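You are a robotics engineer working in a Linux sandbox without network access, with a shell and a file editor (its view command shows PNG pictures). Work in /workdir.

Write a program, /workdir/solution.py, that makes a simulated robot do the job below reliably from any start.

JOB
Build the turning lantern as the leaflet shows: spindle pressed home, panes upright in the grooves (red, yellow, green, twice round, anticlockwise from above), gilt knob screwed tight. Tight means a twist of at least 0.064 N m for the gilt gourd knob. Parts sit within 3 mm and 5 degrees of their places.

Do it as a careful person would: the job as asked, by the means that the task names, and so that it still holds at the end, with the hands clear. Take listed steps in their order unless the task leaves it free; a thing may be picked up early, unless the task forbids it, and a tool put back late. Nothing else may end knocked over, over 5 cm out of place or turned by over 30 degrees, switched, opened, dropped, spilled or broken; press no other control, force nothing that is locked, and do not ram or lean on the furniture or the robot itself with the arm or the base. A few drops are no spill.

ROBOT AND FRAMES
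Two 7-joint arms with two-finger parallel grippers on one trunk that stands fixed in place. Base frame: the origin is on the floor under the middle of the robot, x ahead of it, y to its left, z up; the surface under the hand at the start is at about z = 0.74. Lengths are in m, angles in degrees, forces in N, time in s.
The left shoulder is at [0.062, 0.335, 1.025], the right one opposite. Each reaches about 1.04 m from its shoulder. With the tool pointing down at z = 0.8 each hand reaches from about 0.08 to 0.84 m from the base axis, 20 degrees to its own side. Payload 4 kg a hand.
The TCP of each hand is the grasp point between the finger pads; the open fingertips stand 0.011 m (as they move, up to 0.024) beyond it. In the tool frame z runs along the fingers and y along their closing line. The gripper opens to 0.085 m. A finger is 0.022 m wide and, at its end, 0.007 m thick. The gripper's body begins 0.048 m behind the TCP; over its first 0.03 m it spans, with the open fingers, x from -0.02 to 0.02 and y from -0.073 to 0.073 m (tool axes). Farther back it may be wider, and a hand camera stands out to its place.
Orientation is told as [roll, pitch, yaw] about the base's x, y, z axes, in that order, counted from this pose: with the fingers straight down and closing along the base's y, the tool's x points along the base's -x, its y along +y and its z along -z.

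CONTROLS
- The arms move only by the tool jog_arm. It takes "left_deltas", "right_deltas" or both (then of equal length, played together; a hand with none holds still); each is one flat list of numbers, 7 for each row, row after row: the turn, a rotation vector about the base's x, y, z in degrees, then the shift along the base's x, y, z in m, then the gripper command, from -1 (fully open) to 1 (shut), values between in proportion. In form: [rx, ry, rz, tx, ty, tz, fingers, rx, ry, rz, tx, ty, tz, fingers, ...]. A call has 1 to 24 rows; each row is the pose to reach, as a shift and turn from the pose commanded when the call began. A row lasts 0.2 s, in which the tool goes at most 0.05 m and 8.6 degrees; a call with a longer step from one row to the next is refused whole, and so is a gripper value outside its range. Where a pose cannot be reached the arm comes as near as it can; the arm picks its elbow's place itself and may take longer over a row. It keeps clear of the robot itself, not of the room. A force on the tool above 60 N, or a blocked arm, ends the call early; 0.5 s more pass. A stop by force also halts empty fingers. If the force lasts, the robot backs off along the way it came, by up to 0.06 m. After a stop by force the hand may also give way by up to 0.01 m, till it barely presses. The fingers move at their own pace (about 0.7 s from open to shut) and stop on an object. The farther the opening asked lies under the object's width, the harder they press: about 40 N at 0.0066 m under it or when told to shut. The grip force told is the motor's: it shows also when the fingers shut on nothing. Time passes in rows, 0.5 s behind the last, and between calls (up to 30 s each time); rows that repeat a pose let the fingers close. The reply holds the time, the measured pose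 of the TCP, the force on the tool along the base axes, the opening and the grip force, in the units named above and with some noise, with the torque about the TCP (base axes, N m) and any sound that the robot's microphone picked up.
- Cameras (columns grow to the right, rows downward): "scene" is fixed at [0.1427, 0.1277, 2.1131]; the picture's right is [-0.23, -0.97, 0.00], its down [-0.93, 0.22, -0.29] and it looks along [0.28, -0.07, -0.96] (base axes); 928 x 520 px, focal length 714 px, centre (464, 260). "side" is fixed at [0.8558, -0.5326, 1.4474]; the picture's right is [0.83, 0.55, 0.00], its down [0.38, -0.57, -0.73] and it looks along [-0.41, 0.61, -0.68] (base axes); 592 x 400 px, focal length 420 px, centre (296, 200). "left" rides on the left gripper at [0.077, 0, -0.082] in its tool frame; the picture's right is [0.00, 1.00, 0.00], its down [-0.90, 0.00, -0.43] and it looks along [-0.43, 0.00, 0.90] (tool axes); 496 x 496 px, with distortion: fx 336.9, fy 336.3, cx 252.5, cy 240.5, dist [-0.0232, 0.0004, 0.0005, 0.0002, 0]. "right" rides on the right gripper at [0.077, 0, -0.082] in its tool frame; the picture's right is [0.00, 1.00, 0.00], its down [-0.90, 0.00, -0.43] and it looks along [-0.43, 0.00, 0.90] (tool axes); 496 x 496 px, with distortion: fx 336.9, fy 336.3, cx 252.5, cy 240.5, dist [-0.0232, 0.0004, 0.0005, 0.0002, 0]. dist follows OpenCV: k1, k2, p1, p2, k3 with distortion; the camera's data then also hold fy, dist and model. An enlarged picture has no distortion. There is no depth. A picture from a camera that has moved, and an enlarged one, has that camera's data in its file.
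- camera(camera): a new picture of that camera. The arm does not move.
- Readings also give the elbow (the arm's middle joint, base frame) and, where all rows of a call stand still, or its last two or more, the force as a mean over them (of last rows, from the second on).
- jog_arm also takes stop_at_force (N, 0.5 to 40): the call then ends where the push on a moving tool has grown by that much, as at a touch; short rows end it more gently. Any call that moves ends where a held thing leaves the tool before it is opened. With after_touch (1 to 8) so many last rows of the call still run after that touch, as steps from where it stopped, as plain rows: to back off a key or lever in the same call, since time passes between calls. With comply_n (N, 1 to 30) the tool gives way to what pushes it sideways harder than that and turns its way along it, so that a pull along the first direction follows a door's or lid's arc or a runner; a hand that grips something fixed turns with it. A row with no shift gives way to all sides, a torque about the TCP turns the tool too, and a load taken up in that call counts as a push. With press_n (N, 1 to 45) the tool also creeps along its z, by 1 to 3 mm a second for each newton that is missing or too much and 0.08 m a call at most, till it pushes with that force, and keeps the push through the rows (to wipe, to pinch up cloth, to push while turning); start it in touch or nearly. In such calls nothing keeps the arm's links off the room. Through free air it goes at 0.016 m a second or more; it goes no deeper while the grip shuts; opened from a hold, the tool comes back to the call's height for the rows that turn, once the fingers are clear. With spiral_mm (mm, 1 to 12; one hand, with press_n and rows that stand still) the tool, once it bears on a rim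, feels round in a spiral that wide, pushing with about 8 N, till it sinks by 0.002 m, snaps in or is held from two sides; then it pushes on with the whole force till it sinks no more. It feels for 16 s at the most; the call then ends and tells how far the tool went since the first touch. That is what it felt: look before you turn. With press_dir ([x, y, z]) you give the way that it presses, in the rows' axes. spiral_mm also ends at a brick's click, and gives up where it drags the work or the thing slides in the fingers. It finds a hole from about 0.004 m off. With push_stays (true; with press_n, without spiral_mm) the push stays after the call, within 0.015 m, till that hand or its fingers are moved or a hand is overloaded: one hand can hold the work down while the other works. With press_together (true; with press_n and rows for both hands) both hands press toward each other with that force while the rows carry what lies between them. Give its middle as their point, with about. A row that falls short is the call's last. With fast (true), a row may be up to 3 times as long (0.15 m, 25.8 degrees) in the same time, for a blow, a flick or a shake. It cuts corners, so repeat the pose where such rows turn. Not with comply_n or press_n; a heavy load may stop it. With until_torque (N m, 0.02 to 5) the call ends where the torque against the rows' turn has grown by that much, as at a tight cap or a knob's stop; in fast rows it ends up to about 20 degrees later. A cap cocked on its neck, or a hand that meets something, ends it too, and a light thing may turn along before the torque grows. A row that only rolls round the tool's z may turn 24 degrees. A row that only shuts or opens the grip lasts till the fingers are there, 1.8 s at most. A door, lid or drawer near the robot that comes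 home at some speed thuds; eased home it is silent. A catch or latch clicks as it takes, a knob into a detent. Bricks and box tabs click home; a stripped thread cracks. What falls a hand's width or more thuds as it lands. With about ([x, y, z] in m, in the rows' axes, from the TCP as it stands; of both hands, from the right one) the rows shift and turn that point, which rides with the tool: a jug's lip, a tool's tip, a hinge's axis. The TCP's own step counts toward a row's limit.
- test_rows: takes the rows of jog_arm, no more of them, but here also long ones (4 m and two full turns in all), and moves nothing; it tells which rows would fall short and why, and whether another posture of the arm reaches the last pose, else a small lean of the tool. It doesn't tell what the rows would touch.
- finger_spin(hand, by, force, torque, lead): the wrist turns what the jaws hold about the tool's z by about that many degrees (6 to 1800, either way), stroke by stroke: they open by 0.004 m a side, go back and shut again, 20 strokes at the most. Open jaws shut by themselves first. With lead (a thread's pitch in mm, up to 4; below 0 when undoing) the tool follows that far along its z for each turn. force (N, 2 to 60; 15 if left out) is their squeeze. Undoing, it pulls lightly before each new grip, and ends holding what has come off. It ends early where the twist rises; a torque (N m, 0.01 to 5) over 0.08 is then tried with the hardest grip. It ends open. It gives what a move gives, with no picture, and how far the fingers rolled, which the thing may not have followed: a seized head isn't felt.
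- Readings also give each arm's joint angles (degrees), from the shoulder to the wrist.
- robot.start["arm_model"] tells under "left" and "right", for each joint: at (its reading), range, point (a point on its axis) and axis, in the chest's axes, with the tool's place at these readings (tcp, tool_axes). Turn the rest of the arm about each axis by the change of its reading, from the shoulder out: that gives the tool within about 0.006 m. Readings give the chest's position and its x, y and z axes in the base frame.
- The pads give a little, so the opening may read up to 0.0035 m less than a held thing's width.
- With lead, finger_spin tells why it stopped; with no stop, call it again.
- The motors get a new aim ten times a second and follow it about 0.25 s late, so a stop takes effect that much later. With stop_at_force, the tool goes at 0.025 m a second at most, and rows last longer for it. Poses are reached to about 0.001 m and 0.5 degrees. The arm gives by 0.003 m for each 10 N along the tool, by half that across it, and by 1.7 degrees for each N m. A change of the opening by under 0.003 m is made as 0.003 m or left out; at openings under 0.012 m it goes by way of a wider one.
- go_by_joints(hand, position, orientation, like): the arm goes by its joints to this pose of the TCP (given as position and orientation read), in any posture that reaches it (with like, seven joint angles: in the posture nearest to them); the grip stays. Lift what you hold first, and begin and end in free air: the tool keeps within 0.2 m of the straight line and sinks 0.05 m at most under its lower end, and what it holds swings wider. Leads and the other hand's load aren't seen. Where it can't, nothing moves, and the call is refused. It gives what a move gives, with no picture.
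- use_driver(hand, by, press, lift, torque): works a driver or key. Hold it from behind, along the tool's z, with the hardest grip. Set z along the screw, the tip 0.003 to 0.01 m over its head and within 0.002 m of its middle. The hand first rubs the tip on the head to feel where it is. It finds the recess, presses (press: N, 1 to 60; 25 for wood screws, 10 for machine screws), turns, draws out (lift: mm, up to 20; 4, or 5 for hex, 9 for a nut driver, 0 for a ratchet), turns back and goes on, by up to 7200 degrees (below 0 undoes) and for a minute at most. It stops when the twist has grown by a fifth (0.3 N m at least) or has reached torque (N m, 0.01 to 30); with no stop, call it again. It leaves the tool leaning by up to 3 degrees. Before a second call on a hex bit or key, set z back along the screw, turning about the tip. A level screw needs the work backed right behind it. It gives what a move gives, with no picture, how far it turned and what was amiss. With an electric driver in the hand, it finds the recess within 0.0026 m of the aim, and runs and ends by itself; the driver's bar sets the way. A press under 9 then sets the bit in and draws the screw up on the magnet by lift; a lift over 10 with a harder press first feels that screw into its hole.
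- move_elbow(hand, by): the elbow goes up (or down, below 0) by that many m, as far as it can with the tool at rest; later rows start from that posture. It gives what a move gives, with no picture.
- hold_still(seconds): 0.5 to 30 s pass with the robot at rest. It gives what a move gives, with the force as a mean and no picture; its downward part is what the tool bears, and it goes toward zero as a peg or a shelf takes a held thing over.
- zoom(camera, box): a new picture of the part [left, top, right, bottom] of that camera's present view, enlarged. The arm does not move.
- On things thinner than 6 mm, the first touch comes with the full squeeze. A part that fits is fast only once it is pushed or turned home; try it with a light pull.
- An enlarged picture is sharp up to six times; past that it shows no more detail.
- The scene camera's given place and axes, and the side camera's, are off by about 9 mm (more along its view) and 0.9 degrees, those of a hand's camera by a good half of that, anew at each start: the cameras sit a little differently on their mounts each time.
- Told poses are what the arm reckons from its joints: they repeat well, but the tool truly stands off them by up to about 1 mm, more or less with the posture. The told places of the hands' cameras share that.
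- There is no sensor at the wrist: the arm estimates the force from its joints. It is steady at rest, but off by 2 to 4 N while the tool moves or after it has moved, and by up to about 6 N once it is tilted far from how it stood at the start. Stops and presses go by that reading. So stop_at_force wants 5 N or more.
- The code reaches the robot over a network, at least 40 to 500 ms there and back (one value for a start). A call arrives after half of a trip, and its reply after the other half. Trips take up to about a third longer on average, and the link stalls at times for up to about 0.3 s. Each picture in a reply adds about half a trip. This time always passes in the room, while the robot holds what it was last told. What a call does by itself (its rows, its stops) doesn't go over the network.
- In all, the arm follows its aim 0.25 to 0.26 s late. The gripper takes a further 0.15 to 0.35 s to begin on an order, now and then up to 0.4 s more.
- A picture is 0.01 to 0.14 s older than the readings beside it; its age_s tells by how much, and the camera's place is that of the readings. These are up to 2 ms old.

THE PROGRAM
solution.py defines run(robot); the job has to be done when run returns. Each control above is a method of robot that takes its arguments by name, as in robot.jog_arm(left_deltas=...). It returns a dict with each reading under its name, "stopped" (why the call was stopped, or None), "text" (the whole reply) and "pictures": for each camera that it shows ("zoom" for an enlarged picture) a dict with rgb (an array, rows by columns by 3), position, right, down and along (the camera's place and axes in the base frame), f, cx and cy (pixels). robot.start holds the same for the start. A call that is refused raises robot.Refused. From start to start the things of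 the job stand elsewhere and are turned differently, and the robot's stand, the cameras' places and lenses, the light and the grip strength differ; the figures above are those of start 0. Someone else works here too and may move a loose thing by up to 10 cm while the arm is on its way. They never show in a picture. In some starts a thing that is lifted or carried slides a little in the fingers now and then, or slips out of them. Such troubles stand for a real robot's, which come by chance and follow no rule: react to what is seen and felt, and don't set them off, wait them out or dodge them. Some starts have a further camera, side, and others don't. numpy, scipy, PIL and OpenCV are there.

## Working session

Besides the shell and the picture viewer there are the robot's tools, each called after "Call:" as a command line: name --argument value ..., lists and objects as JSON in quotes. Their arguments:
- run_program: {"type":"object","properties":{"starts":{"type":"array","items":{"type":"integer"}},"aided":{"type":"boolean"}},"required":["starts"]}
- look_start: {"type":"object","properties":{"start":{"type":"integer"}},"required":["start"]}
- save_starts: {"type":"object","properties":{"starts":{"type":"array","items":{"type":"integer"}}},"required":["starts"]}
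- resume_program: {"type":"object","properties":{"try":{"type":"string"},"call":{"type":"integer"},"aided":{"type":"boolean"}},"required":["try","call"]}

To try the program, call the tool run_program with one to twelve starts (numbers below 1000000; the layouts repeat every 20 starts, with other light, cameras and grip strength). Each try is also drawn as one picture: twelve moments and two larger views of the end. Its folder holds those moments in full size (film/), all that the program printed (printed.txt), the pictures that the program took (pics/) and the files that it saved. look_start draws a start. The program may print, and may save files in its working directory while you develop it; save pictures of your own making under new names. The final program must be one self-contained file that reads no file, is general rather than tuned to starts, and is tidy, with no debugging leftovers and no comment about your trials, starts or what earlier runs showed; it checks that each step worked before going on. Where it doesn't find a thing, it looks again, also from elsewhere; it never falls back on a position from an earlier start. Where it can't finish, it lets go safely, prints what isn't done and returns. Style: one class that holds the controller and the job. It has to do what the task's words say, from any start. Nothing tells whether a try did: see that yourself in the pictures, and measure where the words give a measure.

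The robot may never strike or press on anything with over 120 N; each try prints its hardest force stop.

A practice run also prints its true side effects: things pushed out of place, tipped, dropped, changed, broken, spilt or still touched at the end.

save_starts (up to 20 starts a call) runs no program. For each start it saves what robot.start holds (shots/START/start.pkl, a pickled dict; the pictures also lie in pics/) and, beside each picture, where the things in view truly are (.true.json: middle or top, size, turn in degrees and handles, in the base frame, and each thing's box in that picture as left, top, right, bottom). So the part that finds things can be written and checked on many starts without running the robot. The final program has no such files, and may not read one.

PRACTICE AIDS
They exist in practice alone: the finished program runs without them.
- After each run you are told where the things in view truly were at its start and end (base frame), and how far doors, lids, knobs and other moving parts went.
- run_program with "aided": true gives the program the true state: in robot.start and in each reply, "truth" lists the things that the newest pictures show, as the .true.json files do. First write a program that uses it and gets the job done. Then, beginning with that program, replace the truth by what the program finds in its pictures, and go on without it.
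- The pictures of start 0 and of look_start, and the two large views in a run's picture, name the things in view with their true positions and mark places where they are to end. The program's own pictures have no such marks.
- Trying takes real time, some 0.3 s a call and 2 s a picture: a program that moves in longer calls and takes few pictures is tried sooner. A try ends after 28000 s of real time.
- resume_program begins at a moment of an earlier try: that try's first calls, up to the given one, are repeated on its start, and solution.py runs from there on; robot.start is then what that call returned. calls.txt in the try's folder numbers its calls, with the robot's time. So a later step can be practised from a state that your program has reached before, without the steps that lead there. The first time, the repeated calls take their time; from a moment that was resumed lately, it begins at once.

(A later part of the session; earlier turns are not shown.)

```bash
cd /workdir && tail -60 runs/009_start0/printed.txt | cut -c1-260; ls runs/009_start0
```

```text
  63  146.1   fit#28 tea light [512.3 4.8 753.7|0.0 0.1 -78.0] step [0.6, 0.3, -1.3, 0.0, 0.1, 0.0] sup 0.62 n500 t0.4
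  63  146.1 SEATED tea light 2
  63  146.1 INSTALL tea light
  64  150.6   jog l 15  [459.6 399.9 1100.1|0.4 0.0 -90.0] w85.1 F [0.3, -0.1, -1.8] j3 -16 j7 -83 
  64  150.6      {"left joints allow a turn about the tool's z of": [310.0, -90.0]}
  65  154.1   jog r 14  [294.9 -7.7 810.9|0.1 -0.3 150.0] w52.4 F [-0.6, -1.5, -0.5] j3 -26 j7 -106 
  65  154.1      {"right joints allow a turn about the tool's z of": [140.0, -330.0]}
  66  154.1   fit#29 tea light [290.9 -7.6 740.0|0.0 0.0 0.0] step [-5.1, 0.9, 0.0, -0.0, 0.0, -0.0] sup 0.71 n500 t0.3
  66  154.1   fit#30 tea light [256.0 11.6 740.0|0.0 0.0 0.0] step [0.5, -0.9, 0.0, 0.0, -0.0, 0.0] sup 0.19 n500 t0.1
  67  156.0   jog r 2  [291.1 -7.6 805.2|-0.1 0.2 150.1] w52.4 F [-0.5, -1.0, 0.0] j3 -26 j7 -109 
  67  156.0      {"right joints allow a turn about the tool's z of": [140.0, -330.0]}
  68  158.3   jog r 8 {'stop_at_force': 9} [291.0 -8.4 771.8|0.0 0.1 150.0] w52.4 F [-0.7, -1.1, 0.6] j3 -22 j7 -111 
  68  158.3      {"right joints allow a turn about the tool's z of": [150.0, -330.0]}
  69  160.5   jog r 2  [291.0 -8.4 772.2|-0.1 0.2 150.0] w34.4 F [-0.8, -1.0, 0.6] j3 -22 j7 -111 
  69  160.5      {"right joints allow a turn about the tool's z of": [150.0, -330.0]}
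  70  162.2   jog r 5  [290.9 -8.1 796.4|-0.1 0.1 150.0] w34.4 F [-0.2, -1.1, -0.6] j3 -24 j7 -109 
  70  162.2      {"right joints allow a turn about the tool's z of": [140.0, -330.0]}
  71  165.1   jog r 11  [468.3 33.6 819.4|0.3 -0.3 117.1] w34.4 F [-0.1, -0.4, -0.7] j3 -19 j7 -116 
  71  165.1      {"right joints allow a turn about the tool's z of": [110.0, -320.0]}
  72  165.1   fit#31 base [482.8 6.8 740.0|0.0 0.0 117.0] step [-0.3, -0.7, 0.0, 0.0, 0.0, -0.1] sup 0.69 n500 t0.4
  73  165.1   fit#32 tea light HELD [0.6 -0.6 -31.7|0.2 0.5 -150.0] step [0.4, -0.6, 0.7, 0.1, -0.5, 0.0] sup 0.56 n847 t0.5
  74  168.0   jog r 3  [468.7 33.0 798.0|-0.1 0.5 117.0] w34.4 F [0.0, -0.7, 0.2] j3 -17 j7 -118 
  74  168.0      {"right joints allow a turn about the tool's z of": [110.0, -330.0]}
  75  170.3   jog r 8 {'stop_at_force': 7} [468.8 33.4 787.0|-0.1 0.5 117.0] w34.4 F [0.0, -0.8, 0.2] j3 -17 j7 -118 
  75  170.3      {"right joints allow a turn about the tool's z of": [110.0, -330.0]}
  76  171.8   jog r 2  [468.8 33.4 787.1|-0.1 0.4 117.0] w46.1 F [0.3, -0.9, 0.3] j3 -17 j7 -118 
  76  171.8      {"right joints allow a turn about the tool's z of": [110.0, -330.0]}
  77  173.5   jog r 5  [469.1 32.9 832.2|-0.1 0.4 117.0] w46.1 F [0.4, -1.4, -0.8] j3 -17 j7 -116 
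  77  173.5      {"right joints allow a turn about the tool's z of": [110.0, -320.0]}
  78  173.5   fit#33 tea light [468.7 34.0 754.1|0.2 0.1 -33.0] step [-0.6, 0.1, -0.9, 0.2, 0.1, 0.0] sup 0.60 n500 t0.5
  78  173.5 SEATED tea light 0
  78  173.5 INSTALL spindle
  79  177.9   jog r 14  [459.6 -399.6 1099.4|-0.1 0.2 89.6] w85.1 F [0.2, -0.6, -0.9] j3 -10 j7 -82 
  79  177.9      {"right joints allow a turn about the tool's z of": [100.0, -310.0]}
  80  180.0   jog l 7  [609.1 274.5 1009.6|-0.3 0.1 -94.3] w85.1 F [0.3, 1.3, 0.2] j3 -18 j7 -98 
  80  180.0      {"left joints allow a turn about the tool's z of": [300.0, -90.0]}
  81  180.0   fit#34 post rack [613.9 298.7 740.0|0.0 0.0 -0.3] step [3.7, 3.8, 0.0, 0.0, 0.0, 1.7] sup 0.76 n500 t0.6
  81  180.0   fit#35 post rack [613.8 298.7 740.0|0.0 0.0 -0.3] step [-1.9, 22.6, 0.0, 0.0, 0.0, 1.7] sup 0.75 n500 t0.4
Traceback (most recent call last):
  File "solution.py", line 1296, in run
    DEV_MAIN(b)
    ~~~~~~~~^^^
  File "solution.py", line 1300, in DEV_MAIN
    def DEV_MAIN(b): b.build()
                     ~~~~~~~^^
  File "solution.py", line 1245, in build
    self.install(part)
    ~~~~~~~~~~~~^^^^^^
  File "solution.py", line 1290, in install
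    s.log('INSTALL',part.kind); s.save(); return super().install(part)
                                                 ~~~~~~~~~~~~~~~^^^^^^
  File "solution.py", line 1223, in install
    arm = self.fetch(part)
  File "solution.py", line 1113, in fetch
    self.take(arm, part, hands, plan.width, plan.opening)
    ~~~~~~~~~^^^^^^^^^^^^^^^^^^^^^^^^^^^^^^^^^^^^^^^^^^^^
  File "solution.py", line 1052, in take
    raise RuntimeError(f"the {part.kind} cannot be reached")
RuntimeError: the spindle cannot be reached
                                                                                                                                                                                                                                                                    
calls.txt
film
film.png
fit001a.jpg
fit002a.jpg
fit003a.jpg
fit004a.jpg
fit005a.jpg
fit006a.jpg
fit007a.jpg
fit008a.jpg
fit009a.jpg
fit010a.jpg
fit011a.jpg
fit012a.jpg
fit013a.jpg
fit014a.jpg
fit015a.jpg
fit016a.jpg
fit017a.jpg
fit018a.jpg
fit019a.jpg
fit020a.jpg
fit021a.jpg
fit022a.jpg
fit023a.jpg
fit023b.jpg
fit024a.jpg
fit025a.jpg
fit026a.jpg
fit027a.jpg
fit027b.jpg
fit028a.jpg
fit029a.jpg
fit030a.jpg
fit031a.jpg
fit032a.jpg
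fit032b.jpg
fit033a.jpg
fit034a.jpg
fit035a.jpg
pics
printed.txt
solution.py
state0035.pkl
state0049.pkl
state0063.pkl
state0078.pkl
```

```bash
cd /workdir && cat src/d_class.py
```

```text
# ---------------------------------------------------------------- the controller and the job

COLOURS = ("red", "yellow", "green")
LOOSE = ("leaflet", "base", "roof", "post rack", "pane rack", "wheel") + ("tea light",) * 3 + ("knob",)
# How high over its seat a part is held for a look, and how high it may first touch (mm).
HOVER = {"tea light": (32, 7), "spindle": (30, 14), "wheel": (68, 22), "post": (35, 21),
         "pane": (134, 112), "roof": (30, 15), "knob": (25, 11)}
SUPPORT = 0.4


class LanternBuilder:
    """Moves the arms, keeps track of the things on the table and builds the lantern."""

    def __init__(self, robot):
        self.robot = robot
        self.arms = [Record(name=name, side=side, shoulder=np.array([0.062, 0.335 * side, 1.025]),
                            mount=CAMERA, parent=None, grip=-1.0, held=None, tint=None,
                            park=pose((0.46, 0.40 * side, 1.10), (0, 0, -90 * side)))
                     for name, side in (("left", 1), ("right", -1))]
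        self.things = [Record(kind=kind, parent=None, local=None, seat=None, wrong=[]) for kind in LOOSE]
        self.base, self.roof, self.knob = (self.all(kind)[0] for kind in ("base", "roof", "knob"))
        for kind, rack, slots in (("spindle", "post rack", [SPINDLE_SLOT]), ("post", "post rack", POST_SLOTS),
                                  ("pane", "pane rack", PANE_SLOTS)):
            self.things += [Record(kind=kind, parent=self.all(rack)[0], local=slot, seat=None, wrong=[])
                            for slot in slots]
        self.table = None
        self.read(robot.start)

    def all(self, kind):
        return [thing for thing in self.things if thing.kind == kind]

    def standing(self, *but):
        """The things whose places are known and that no hand holds, but for some."""
        left_out = {id(thing) for thing in but} | {id(arm.held) for arm in self.arms}
        return [thing for thing in self.things if id(thing) not in left_out and thing.local is not None
                and (thing.parent is None or thing.parent.local is not None)]

    # ------------------------------------------------------------ moving

    def read(self, reply):
        for arm in self.arms:
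            if arm.name + "_position" in reply:
                arm.local = pose(reply[arm.name + "_position"], reply[arm.name + "_orientation"])
                arm.opening = reply[arm.name + "_opening"]
                arm.joints = reply[arm.name + "_joint angles"]
                arm.force = np.array(reply[arm.name + "_wrist_force"])

    def call(self, control, **arguments):
        try:
            reply = getattr(self.robot, control)(**arguments)
        except self.robot.Refused as refusal:
            raise RuntimeError(f"{control} was refused: {refusal}") from None
        self.read(reply)
        return reply

    def follow(self, arm, frames, **options):
        """Leads the hand through poses; tells whether it was stopped on the way."""
        for first in range(0, len(frames), 22):
            rows = [[*turn_of(frame @ inv(arm.local)), *(frame[:3, 3] - arm.local[:3, 3]), arm.grip]
                    for frame in frames[first:first + 22]]
            reply = self.call("jog_arm", **{arm.name + "_deltas": np.ravel(rows).tolist()}, **options)
            if arm.held is not None and not self.grips(arm, arm.held):
                self.lose(arm)
            if reply["stopped"]:
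                return True
        return False

    def move(self, arm, *targets, step=0.04, turn=7.5, **options):
        """Goes straight from pose to pose; tells whether the hand was stopped."""
        corners = np.array([coordinates(frame) for frame in (arm.local, *targets)])
        corners[:, 5] = np.unwrap(corners[:, 5], period=360)
        rows = in_steps(corners, step, turn)
        return self.follow(arm, frames_of(np.vstack([rows, rows[-1]])), **options)

    def set_opening(self, arm, opening):
        arm.grip = float(np.clip(1 - 2 * opening / 0.085, -1, 1))
        self.call("jog_arm", **{arm.name + "_deltas": [0, 0, 0, 0, 0, 0, arm.grip] * 2})

    @staticmethod
    def grips(arm, part):
        return -0.0025 < arm.opening - part.width < 0.0025

    @staticmethod
    def lose(arm):
        part, arm.held = arm.held, None
        part.parent, part.local, part.lost_at = None, None, where(part)
        raise RuntimeError(f"the {part.kind} slipped out of the fingers")

    def clearance(self, frames, opening, held=None, but=()):
        """For each pose, the least gap between the hand, with what it holds, and the things about."""
        spheres = hand_spheres(opening)
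        above_table = (placed(frames, spheres[:, :3])[..., 2] - spheres[:, 3] - TABLE)[:, spheres[:, 3] > 0.01]
        if held is not None:
            points = apply(held.local, part_points(held.kind))
            spheres = np.vstack([spheres, np.column_stack([points, np.zeros(len(points))])])
        points = placed(frames, spheres[:, :3])
        near = [thing for thing in self.standing(*but) if thing.kind == "leaflet"
                or np.linalg.norm(frames[:, :2, 3] - where(thing)[:2, 3], axis=1).min() < 0.35]
        return np.minimum(gaps(points, spheres[:, 3], near), above_table.min(1))

    def rate(self, arm, frames, opening, but=()):
        """How good each pose is for an arm: about 1 at best, far below 0 if it cannot be had."""
        frames = np.array(frames)
        stretch, bend, roll = posture(arm, frames)
        gap = self.clearance(frames, opening, but=but)
        score = (np.minimum(gap, 0.016) / 0.016 - 0.4 * ramp(stretch, 0.64, REACH)
                 - np.maximum(np.abs(roll) - 125, 0) ** 2 / 45 ** 2 - np.abs(roll + arm.side * arm.joints[6]) / 900)
        return score - 10 * (gap < 0.001) - 10 * ((stretch > REACH + 0.004) | (stretch < 0.27)
                                                  | (bend > 113) | (bend < 12))

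    def travel(self, arm, target, opening=None):
        """Goes through free air: up, across and down, as low as clears everything."""
        for other in self.arms:
            if other is not arm and apart(other.local, other.park) > 0.02 and target is not arm.park:
                self.travel(other, other.park, None if other.held else 0.085)
        start, goal = coordinates(arm.local), coordinates(target)
        bearings = [np.degrees(np.arctan2(*(row[:2] - arm.shoulder[:2])[::-1])) for row in (start, goal)]
        turn = posture(arm, target[None])[2][0] + arm.side * arm.joints[6] + bearings[1] - bearings[0]
        goal[5] += 360 * round((start[5] + turn - goal[5]) / 360)
        span = max(arm.opening, opening or 0)
        options = []
        for height in [0, *np.arange(max(start[2], goal[2]), 1.21, 0.015)]:
            over = [np.where(np.arange(6) == 2, max(height, row[2]), row) for row in (start, goal)]
            gap = self.clearance(within_reach(arm, frames_of(in_steps(over, 0.012, 10))), span, arm.held).min()
            options.append((min(gap, 0.018), -height, over))
            if gap >= 0.018:
                break
        over = max(options, key=lambda option: option[:2])[2]
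        rows = [in_steps(leg, 0.045) for leg in ((start, over[0]), over, (over[1], goal))
                if np.abs(leg[1] - leg[0]).max() > 1e-4] or [goal[None]]
        rows = np.vstack([np.vstack([leg, leg[-1]]) for leg in rows] + [goal])
        if opening is not None:
            arm.grip = 1 - 2 * opening / 0.085
        frames = within_reach(arm, frames_of(rows))
        if self.follow(arm, frames):
            raise RuntimeError(f"the {arm.name} arm was stopped on its way")
        miss = inv(frames[-1]) @ arm.local
        if np.linalg.norm(miss[:3, 3]) > 0.01 or np.linalg.norm(turn_of(miss)) > 4:
            raise RuntimeError(f"the {arm.name} arm fell short")

    # ------------------------------------------------------------ looking

    def look(self, arm, points=None, margin=0.0):
        """An enlarged picture of some points, or of all that the hand's camera sees."""
        frame = arm.local @ arm.mount
        low, size = np.zeros(2), 496
        if points is not None:
            points = np.reshape(points, (-1, 3))
            pixels = project(Record(frame=frame, f=337, centre=np.array([252.5, 240.5])), points)
            pad = 337 * margin / np.linalg.norm(points.mean(0) - frame[:3, 3]) + 6
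            first, last = np.clip(pixels.min(0) - pad, 0, 496), np.clip(pixels.max(0) + pad, 0, 496)
            size = int(np.clip((last - first).max(), 84, 496))
            low = np.clip((first + last - size) / 2, 0, 496 - size)
        box_px = [int(low[0]), int(low[1]), int(low[0]) + size, int(low[1]) + size]
        picture = self.call("zoom", camera=arm.name, box=box_px)["pictures"]["zoom"]
        view = Record(rgb=picture["rgb"], frame=frame, f=picture["f"], hand=arm.local, cache={},
                      centre=np.array([picture["cx"], picture["cy"]]), covers=[(fingers(arm.opening), arm.local)])
        view.tint = table_tint(view, arm.tint)
        if arm.tint is None:
            arm.tint = view.tint
        return view

    def look_at(self, arm, *things, margin=0.01):
        return self.look(arm, np.vstack([apply(where(thing), np.vstack(BULKS[thing.kind].corners))
                                         for thing in things]), margin)

    def overview(self):
        """A picture from the scene camera."""
        picture = self.call("camera", camera="scene")["pictures"]["scene"]
        frame = pose(picture["position"])
        frame[:3, :3] = Rotation.from_matrix(np.transpose([picture[k] for k in ("right", "down", "along")])).as_matrix()
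        view = Record(rgb=picture["rgb"], frame=frame, f=picture["f"], cache={}, covers=[],
                      centre=np.array([picture["cx"], picture["cy"]]))
        view.tint = table_tint(view)
        return view

    def measure(self, views, thing, spread, guess=None, axes=None, shape=None):
        """Fits a thing's model to views, with what stands about it as cover."""
        guess = where(thing) if guess is None else guess
        about = self.standing(thing) + [arm.held for arm in self.arms if arm.held not in (None, thing)]
        others = [(SHAPES[other.kind], where(other)) for other in about
                  if apart(where(other), guess) < 0.2 and other.kind != "leaflet"
                  and (shape is None or other.parent is not thing)]
        return fit(views, shape or SHAPES[thing.kind], guess, spread, axes, others)

    @staticmethod
    def put(thing, frame):
        """Notes where a thing is."""
        thing.local = frame if thing.parent is None else inv(where(thing.parent)) @ frame

    def survey(self, exact=()):
        """Finds the things on the table roughly, with both arms out of the way."""
        for arm in self.arms:
            self.travel(arm, arm.park, None if arm.held else 0.085)
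        scene = self.overview()
        if any(thing is self.base for thing in exact):
            score, seen = spot(scene, "base", where(self.base)[:2, 3], 0.17, count=1)[0]
            if score > 0.5 and apart(seen, where(self.base)) < 0.04:
                scene.frame[:2, 3] += where(self.base)[:2, 3] - seen[:2, 3]
        self.table = table_outline(scene)
        wanted = [thing for thing in self.things if thing.kind in LOOSE and thing.parent is None
                  and not any(thing is known for known in exact)]
        views = [scene] + [self.look(arm) for arm in self.arms]
        sightings = [(score, frame, kind) for kind in {thing.kind for thing in wanted} for view in views
                     for score, frame in spot(view, kind, step=0.003 if kind in GRASPS else 0.005, count=5)]
        self.assign(wanted, sightings, 0.66)
        for arm, x, y in [(arm, x, y) for x, y in ((0.33, 0.2), (0.56, 0.2), (0.5, 0.52)) for arm in self.arms]:
            missing = [thing for thing in wanted if thing.local is None]
            if missing:
                self.travel(arm, pose((x, y * arm.side, 1.1), (0, 0, -50 * arm.side)), 0.085)
                view = self.look(arm)
                sightings += [(score, frame, kind) for kind in {thing.kind for thing in missing}
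                              for score, frame in spot(view, kind, count=5)]
                self.assign(wanted, sightings, 0.66)
        self.assign(wanted, sightings, 0.45)

    def assign(self, wanted, sightings, least):
        """Gives things the best sightings that do not lie in other things."""
        for thing in wanted:
            thing.local = None
        for score, frame, kind in sorted(sightings, key=lambda item: -item[0]):
            thing = next((thing for thing in wanted if thing.kind == kind and thing.local is None), None)
            if thing is None or score < least or any(apart(frame, place) < 0.02 for place in thing.wrong):
                continue
            points = apply(frame, TEMPLATES[kind].regions[0][1] * (0.6 * MM, 0.6 * MM, 0) + (0, 0, 0.01))
            points = np.vstack([points, points.mean(0)])
            if gaps(points[None], 0, self.standing())[0] > 0:
                thing.local = frame

    def find_base(self, view, spread):
        """Fits the base to a view without knowing how it is turned."""
        guess = spot(view, "base", where(self.base)[:2, 3], 0.22, 0.002, 1)[0][1]
        return max((self.measure([view], self.base, spread, guess @ spin(yaw)) for yaw in (0, 60)),
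                   key=lambda found: found.support)

    def calibrate(self, arm):
        """Finds how the hand's camera sits on its mount, from views of the base."""
        stands = ((-110, 0.0, 0.19), (-110, 0.07, 0.25), (-30, -0.05, 0.19), (40, 0.0, 0.26), (110, 0.04, 0.19))
        shots = []
        for roll, aside, height in stands[::-arm.side]:
            centre = where(self.base)[:3, 3]
            bearing = np.degrees(np.arctan2(*(centre - arm.shoulder)[1::-1]))
            hand = pose(centre, (0, 0, bearing + 180 + roll)) @ shift(0, aside, height)
            while self.clearance(within_reach(arm, hand[None]), arm.opening)[0] < 0.03 and hand[2, 3] < 1.1:
                hand = shift(-0.01, 0, 0.01) @ hand
            self.travel(arm, hand)
            view = self.look_at(arm, self.base, margin=0.03)
            found = self.find_base(view, (6, 6, 9, 0.7, 0.7, 3))
            if found.support > SUPPORT:
                self.put(self.base, level(shift(0, 0, TABLE - found.pose[2, 3]) @ found.pose))
                shots.append((view, found.pose))
        return self.solve_mount(arm, shots) if len(shots) >= 4 else False

    def solve_mount(self, arm, shots):
        """The mount and the base's place that explain all views; tells whether they agree."""
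        base, pairs = where(self.base), []
        for view, frame in shots:
            frame = frame @ spin(120 * round((yaw_of(base) - yaw_of(frame)) / 120))
            pairs.append((view, matches(view, frame, outline(view, SHAPES["base"], frame), 2.0)))

        def unpack(values):
            return (CAMERA @ twist(values[:6] * (MM, MM, MM, 1, 1, 1)),
< truncated lines 265-275 >
...tenate(errors(v)), values, loss="soft_l1", f_scale=scale).x
        if max(np.percentile(np.abs(error), 70) for error in errors(values)) > 1.0:
            return False
        arm.mount, self.base.local = unpack(values)
        return True

    def locate_rack(self, arm, rack):
        """Measures a rack with what stands in it."""
        frame = where(rack)
        bearing = np.degrees(np.arctan2(*(frame[:3, 3] - arm.shoulder)[1::-1]))
        stands = [pose(frame[:3, 3], (0, 0, bearing + yaw)) @ shift(0.02, 0, 0.27) for yaw in range(60, 301, 30)]
        stands = within_reach(arm, np.array(stands))
        self.travel(arm, stands[self.rate(arm, stands, 0.085).argmax()], 0.085)
        view = self.look_at(arm, rack, *[part for part in self.things if part.parent is rack], margin=0.03)
        shape = joined([(SHAPES[rack.kind], np.eye(4))]
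                       + [(SHAPES[part.kind], part.local) for part in self.things if part.parent is rack])
        guesses = [frame] + [seen for _, seen in spot(view, rack.kind, frame[:2, 3], 0.22, count=1)]
        found = max((self.measure([view], rack, (18, 18, 0, 0, 0, 6), guess, shape=shape) for guess in guesses),
                    key=lambda result: result.support)
        if found.support < 0.25:
            raise RuntimeError(f"the {rack.kind} is not where it was seen")
        rack.local, rack.exact = found.pose, True

    def locate(self, arm, part):
        """Measures a part under the hand; tells whether it is there."""
        frame = where(part)
        if part.parent is not None:
            view = self.look_at(arm, part, margin=0.008)
            spread = {"spindle": (5, 5, 0, 1, 1, 0), "post": (5, 5, 0, 1, 1, 2), "pane": (4, 4, 0, 3, 0.3, 2)}
            found = self.measure([view], part, spread[part.kind])
            if part.kind == "pane":
                part.colour = pane_colour(view, found.pose)
        else:
            view = self.look_at(arm, part, margin=0.025)
            found = self.recognise(view, part, frame, 0.06)
            if found.support < SUPPORT:
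                found = self.recognise(self.look(arm), part, frame, 0.16)
        if found.support < SUPPORT:
            return False
        if part.parent is not None:
            part.parent.local = shift(*(found.pose - frame)[:2, 3] * 0.7) @ part.parent.local
            found.pose = level(found.pose)
        self.put(part, found.pose)
        return True

    def recognise(self, view, part, frame, within):
        """The best fit of a loose part near a place, in any way that it may rest."""
        results = [Record(support=0.0)]
        for name, resting, spread in RESTING[part.kind]:
            size = np.linalg.norm(TEMPLATES[name].regions[-1][1], axis=1).max() * MM
            seen = [place for score, place in spot(view, name, frame[:2, 3], within + size, 0.0015, 2)
                    if score > 0.4 and apart(place, frame) < within * 1.4]
            results += [self.measure([view], part, spread, place @ resting, place) for place in seen]
        return max(results, key=lambda found: found.support - (found.support and apart(found.pose, frame)))

    def inspect(self, arm, part, views):
        """Measures how a part sits in the fingers."""
        turns = part.kind in ("post", "pane", "roof")
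        for spread in ((2, 0.7, 3, 0.7, 2, turns), (7, 1, 12, 1, 12, 3 * turns)):
            found = self.measure(views, part, spread, axes=arm.local @ shift(0, 0, -0.012))
            if found.support > SUPPORT + 0.1:
                break
        if found.support < SUPPORT - 0.1:
            raise RuntimeError(f"the {part.kind} is not seen in the fingers")
        self.put(part, found.pose)

    # ------------------------------------------------------------ taking and placing

    def take(self, arm, part, hands, width, opening):
        """Takes a part with the best of some hand poses, which are given in its frame."""
        for _ in range(4):
            frames = np.array([where(part) @ hand for hand in hands])
            top = apply(where(part), np.vstack(BULKS[part.kind].corners))[:, 2].max()
            lifts = top + 0.036 - frames[:, 2, 3]
            scores = self.rate(arm, frames, opening, but=[part])
            best = scores.argmax()
            if scores[best] < -5:
                raise RuntimeError(f"the {part.kind} cannot be reached")
            self.travel(arm, raised(frames[best], lifts[best]), opening)
            if not self.locate(arm, part):
                part.wrong.append(where(part))
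                raise RuntimeError(f"the {part.kind} is not where it was seen")
            grip = min(hands, key=lambda hand: np.linalg.norm(turn_of(where(part) @ hand @ inv(frames[best]))))
            target = where(part) @ grip
            if apart(target, frames[best]) > 0.015 or self.rate(arm, [target], opening, but=[part])[0] < -5:
                continue
            over = within_reach(arm, raised(target, lifts[best] - 0.006)[None])[0]
            self.move(arm, over)
            if not self.move(arm, target, step=0.005, stop_at_force=9):
                self.set_opening(arm, width - 0.008)
                part.width = width
                if self.grips(arm, part):
                    part.home = Record(parent=part.parent, pose=where(part))
                    arm.held, part.parent, part.local, part.width = part, arm, inv(grip), arm.opening
                    return
                self.set_opening(arm, opening)
            self.move(arm, over)
        raise RuntimeError(f"the {part.kind} could not be gripped")

    def lift(self, arm):
        """Lifts what was just taken straight out of its rack or off the table."""
        self.move(arm, raised(arm.local, 0.024), step=0.008)

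    def release(self, arm, parent, lift):
        """Lets go of what the hand holds and rises."""
        part, frame = arm.held, where(arm.held)
        arm.held, part.parent = None, parent
        self.put(part, frame)
        self.set_opening(arm, part.width + 0.012)
        self.move(arm, within_reach(arm, raised(arm.local, lift)[None])[0], step=0.015)

    def free_seats(self, part):
        """The numbers of the seats that a part may go to."""
        taken = [other.seat for other in self.all(part.kind)]
        return [k for k in range(len(SEATS[part.kind])) if k not in taken
                and (part.kind != "pane" or getattr(part, "colour", None) in (None, COLOURS[k % 3]))]

    def best_seat(self, arm, part, hand):
        """The score, number and turn of the seat that suits a hand best; hand is in the part's frame."""
        options = [(k, turn) for k in self.free_seats(part) for turn in GRASPS[part.kind].turns]
        if not options:
            raise RuntimeError(f"no seat is left for the {part.kind}")
        frames = [where(self.base) @ SEATS[part.kind][k] @ spin(turn) @ hand for k, turn in options]
        scores = self.rate(arm, frames, GRASPS[part.kind].width + 0.012, but=[part] + [self.roof] * (part is self.knob))
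        return scores.max(), *options[scores.argmax()]

    def fetch(self, part):
        """Takes a part with the arm and the grip that suit both its place and its seat."""
        plan, choices = GRASPS[part.kind], []
        for arm in self.arms:
            for hand in plan.hands:
                hands = [spin(turn) @ hand for turn in plan.turns]
                score = self.rate(arm, [where(part) @ h for h in hands], plan.opening, but=[part]).max()
                choices.append((score + self.best_seat(arm, part, hand)[0] + 2 * arm.side * where(part)[1, 3],
                                arm, hands))
        _, arm, hands = max(choices, key=lambda choice: choice[0])
        if part.parent is not None and not getattr(part.parent, "exact", False):
            self.locate_rack(arm, part.parent)
        self.take(arm, part, hands, plan.width, plan.opening)
        self.lift(arm)
        return arm

    def sight(self, arm, part, seat):
        """Measures the held part and what it goes into; gives the pose that the part is to take."""
        wide = self.look_at(arm, self.base, part)
        found = self.measure([wide], self.base, (4, 4, 0, 0, 0, 2))
        if found.support < SUPPORT - 0.1:
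            wide = self.look(arm)
            found = self.find_base(wide, (6, 6, 0, 0, 0, 4))
            if found.support < SUPPORT - 0.1:
                raise RuntimeError("the base is not where it was seen")
            found.pose = found.pose @ spin(120 * round((yaw_of(where(self.base)) - yaw_of(found.pose)) / 120))
        self.put(self.base, found.pose)
        target = found.pose @ seat
        if part.kind == "pane":
            posts = sorted(self.all("post"), key=lambda post: apart(where(post), target))[:2]
            tops = [apply(where(post), [(0, 0, 0.125), (0, 0, 0.145)]) for post in posts]
            close = self.look(arm, np.vstack(tops + [apply(where(part), block((-0.032, 0.032), (0,), (0,)))]), 0.014)
            for post in posts:
                seen = self.measure([close, wide], post, (0.3, 0.3, 0, 1.5, 1.5, 1.5), axes=where(post) @ shift(0, 0, 0.01))
                if seen.support > SUPPORT - 0.1:
                    self.put(post, seen.pose)
        elif part.kind == "post":
            close = self.look(arm, [where(part)[:3, 3], apply(target, (0, 0, 0.02))], 0.022)
        else:
            close = self.look_at(arm, part, margin=0.012)
        self.inspect(arm, part, [close, wide] if part.kind != "post" else [wide, close])
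        if part is self.knob:
            seen = self.measure([wide, close], self.roof, (2, 2, 1, 0.5, 0.5, 1))
            if seen.support > SUPPORT - 0.1:
                self.put(self.roof, seen.pose)
                target = pose(apply(seen.pose, (0, 0, 0.044)), (0, 0, yaw_of(target)))
        return target

    def lower(self, arm, part, target, heights, step, force):
        """Lowers the held part over its seat, with the hand's turn as it is; tells whether it was stopped."""
        foot = where(part)[:3, 3]
        return self.move(arm, *[shift(*(target[:3, 3] + height * UP - foot)) @ arm.local for height in heights],
                         step=step, stop_at_force=force)

    def insert(self, arm, part):
        """Brings the held part to a free seat and sets it in."""
        hover, entry = (value * MM for value in HOVER[part.kind])
        _, number, turn = self.best_seat(arm, part, inv(part.local))
        seat = SEATS[part.kind][number] @ spin(turn)
        for attempt in range(4):
            for _ in range(3):
                stand = raised(where(self.base) @ seat @ inv(part.local), hover)
                self.travel(arm, stand) if attempt == 0 else self.move(arm, stand)
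                target = self.sight(arm, part, seat)
                offset = inv(raised(target, hover)) @ where(part)
                if np.linalg.norm(offset[:3, 3]) < 0.01 and np.linalg.norm(turn_of(offset)) < 4:
                    break
            if part.kind == "pane":
                done = self.slide_pane(arm, part, target, attempt)
            else:
                self.move(arm, raised(target @ inv(part.local), entry + 0.005), step=0.015)
                done = {"spindle": self.press_spindle, "knob": self.screw_knob}.get(part.kind, self.set_down)(
                    arm, part, target, entry)
            if done:
                part.seat = number
                self.release(arm, self.base, 0.045)
                return
            self.move(arm, raised(arm.local, target[2, 3] + hover - where(part)[2, 3]), step=0.015)
        raise RuntimeError(f"the {part.kind} does not go in")

    def set_down(self, arm, part, target, entry):
        self.lower(arm, part, target, (entry + 0.002, -0.0003), 0.002, 7)
        return where(part)[2, 3] - target[2, 3] < 0.002

    def press_spindle(self, arm, part, target, entry):
        self.lower(arm, part, target, (entry + 0.002, 0), 0.002, 7)
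        if where(part)[2, 3] - target[2, 3] > entry - 0.003:
            return False
        self.call("jog_arm", **{arm.name + "_deltas": [0, 0, 0, 0, 0, 0, arm.grip] * 12}, press_n=45)
        return where(part)[2, 3] - target[2, 3] < 0.002

    def slide_pane(self, arm, part, target, attempt):
        """Sets a pane between the tops of its two posts and slides it down."""
        posts = sorted(self.all("post"), key=lambda post: apart(where(post), target))[:2]
        tops = [apply(inv(target) @ where(post), (0, 0, 0.13)) for post in posts]
        middle = (tops[0] + tops[1]) / 2
        line = (tops[0] - tops[1]) * np.sign(tops[0][0] - tops[1][0])
        mouth = target @ pose((middle[0], middle[1], 0), (0, 0, np.degrees(np.arctan2(line[1], line[0]))))
        self.move(arm, raised(mouth @ inv(part.local), 0.118), step=0.015)
        if self.lower(arm, part, mouth, (0.115, 0.104), 0.0012, 6):
            return False
        self.move(arm, raised(target @ inv(part.local), 0.05), target @ inv(part.local), step=0.005, stop_at_force=10)
        return where(part)[2, 3] - target[2, 3] < 0.003

    def screw_knob(self, arm, part, target, entry):
        self.lower(arm, part, target, (entry + 0.002, 0), 0.001, 6)
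        arm.held = None
        reply = self.call("finger_spin", hand=arm.name, by=1800, force=15, torque=0.09, lead=1.0)
        arm.held = part
        return True

    def seated(self, arm, part):
        """Tells by a look whether a part sits in its seat."""
        seat = where(self.base) @ SEATS[part.kind][part.seat]
        turns = part.kind in ("post", "pane", "roof")
        guess = seat @ spin(yaw_of(inv(seat) @ where(part)))
        found = self.measure([self.look_at(arm, part)], part, (1.5, 1.5, 4, 2, 2, 2 * turns), guess)
        offset = inv(guess) @ found.pose
        self.put(part, guess if found.support < SUPPORT else guess @ twist(found.step * (1, 1, 0, 1, 1, 1)))
        return found.support > SUPPORT - 0.1 and np.linalg.norm(offset[:3, 3]) < 0.003 and lean_of(offset) < 4.5

    def install(self, part):
        arm = self.fetch(part)
        self.insert(arm, part)
        if not self.seated(arm, part):
            print("not seated", part.kind)

    # ------------------------------------------------------------ the job

    def prepare(self):
        """Parks the arms, finds the things and calibrates the hands' cameras."""
        for arm in self.arms:
            self.call("go_by_joints", hand=arm.name, position=arm.park[:3, 3].tolist(),
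                      orientation=[0, 0, -90 * arm.side], like=[-10, 15, 0, 85, 0, 80, -80])
        self.survey()
        for arm in self.arms:
            if not any(self.calibrate(arm) for _ in range(3)):
                raise RuntimeError(f"the {arm.name} camera could not be calibrated")
        self.survey(exact=[self.base])

    def build(self):
        self.prepare()
        for kind in ("tea light", "spindle", "wheel", "post", "pane", "roof"):
            for part in self.all(kind):
                self.install(part)


def run(robot):
    LanternBuilder(robot).build()
```

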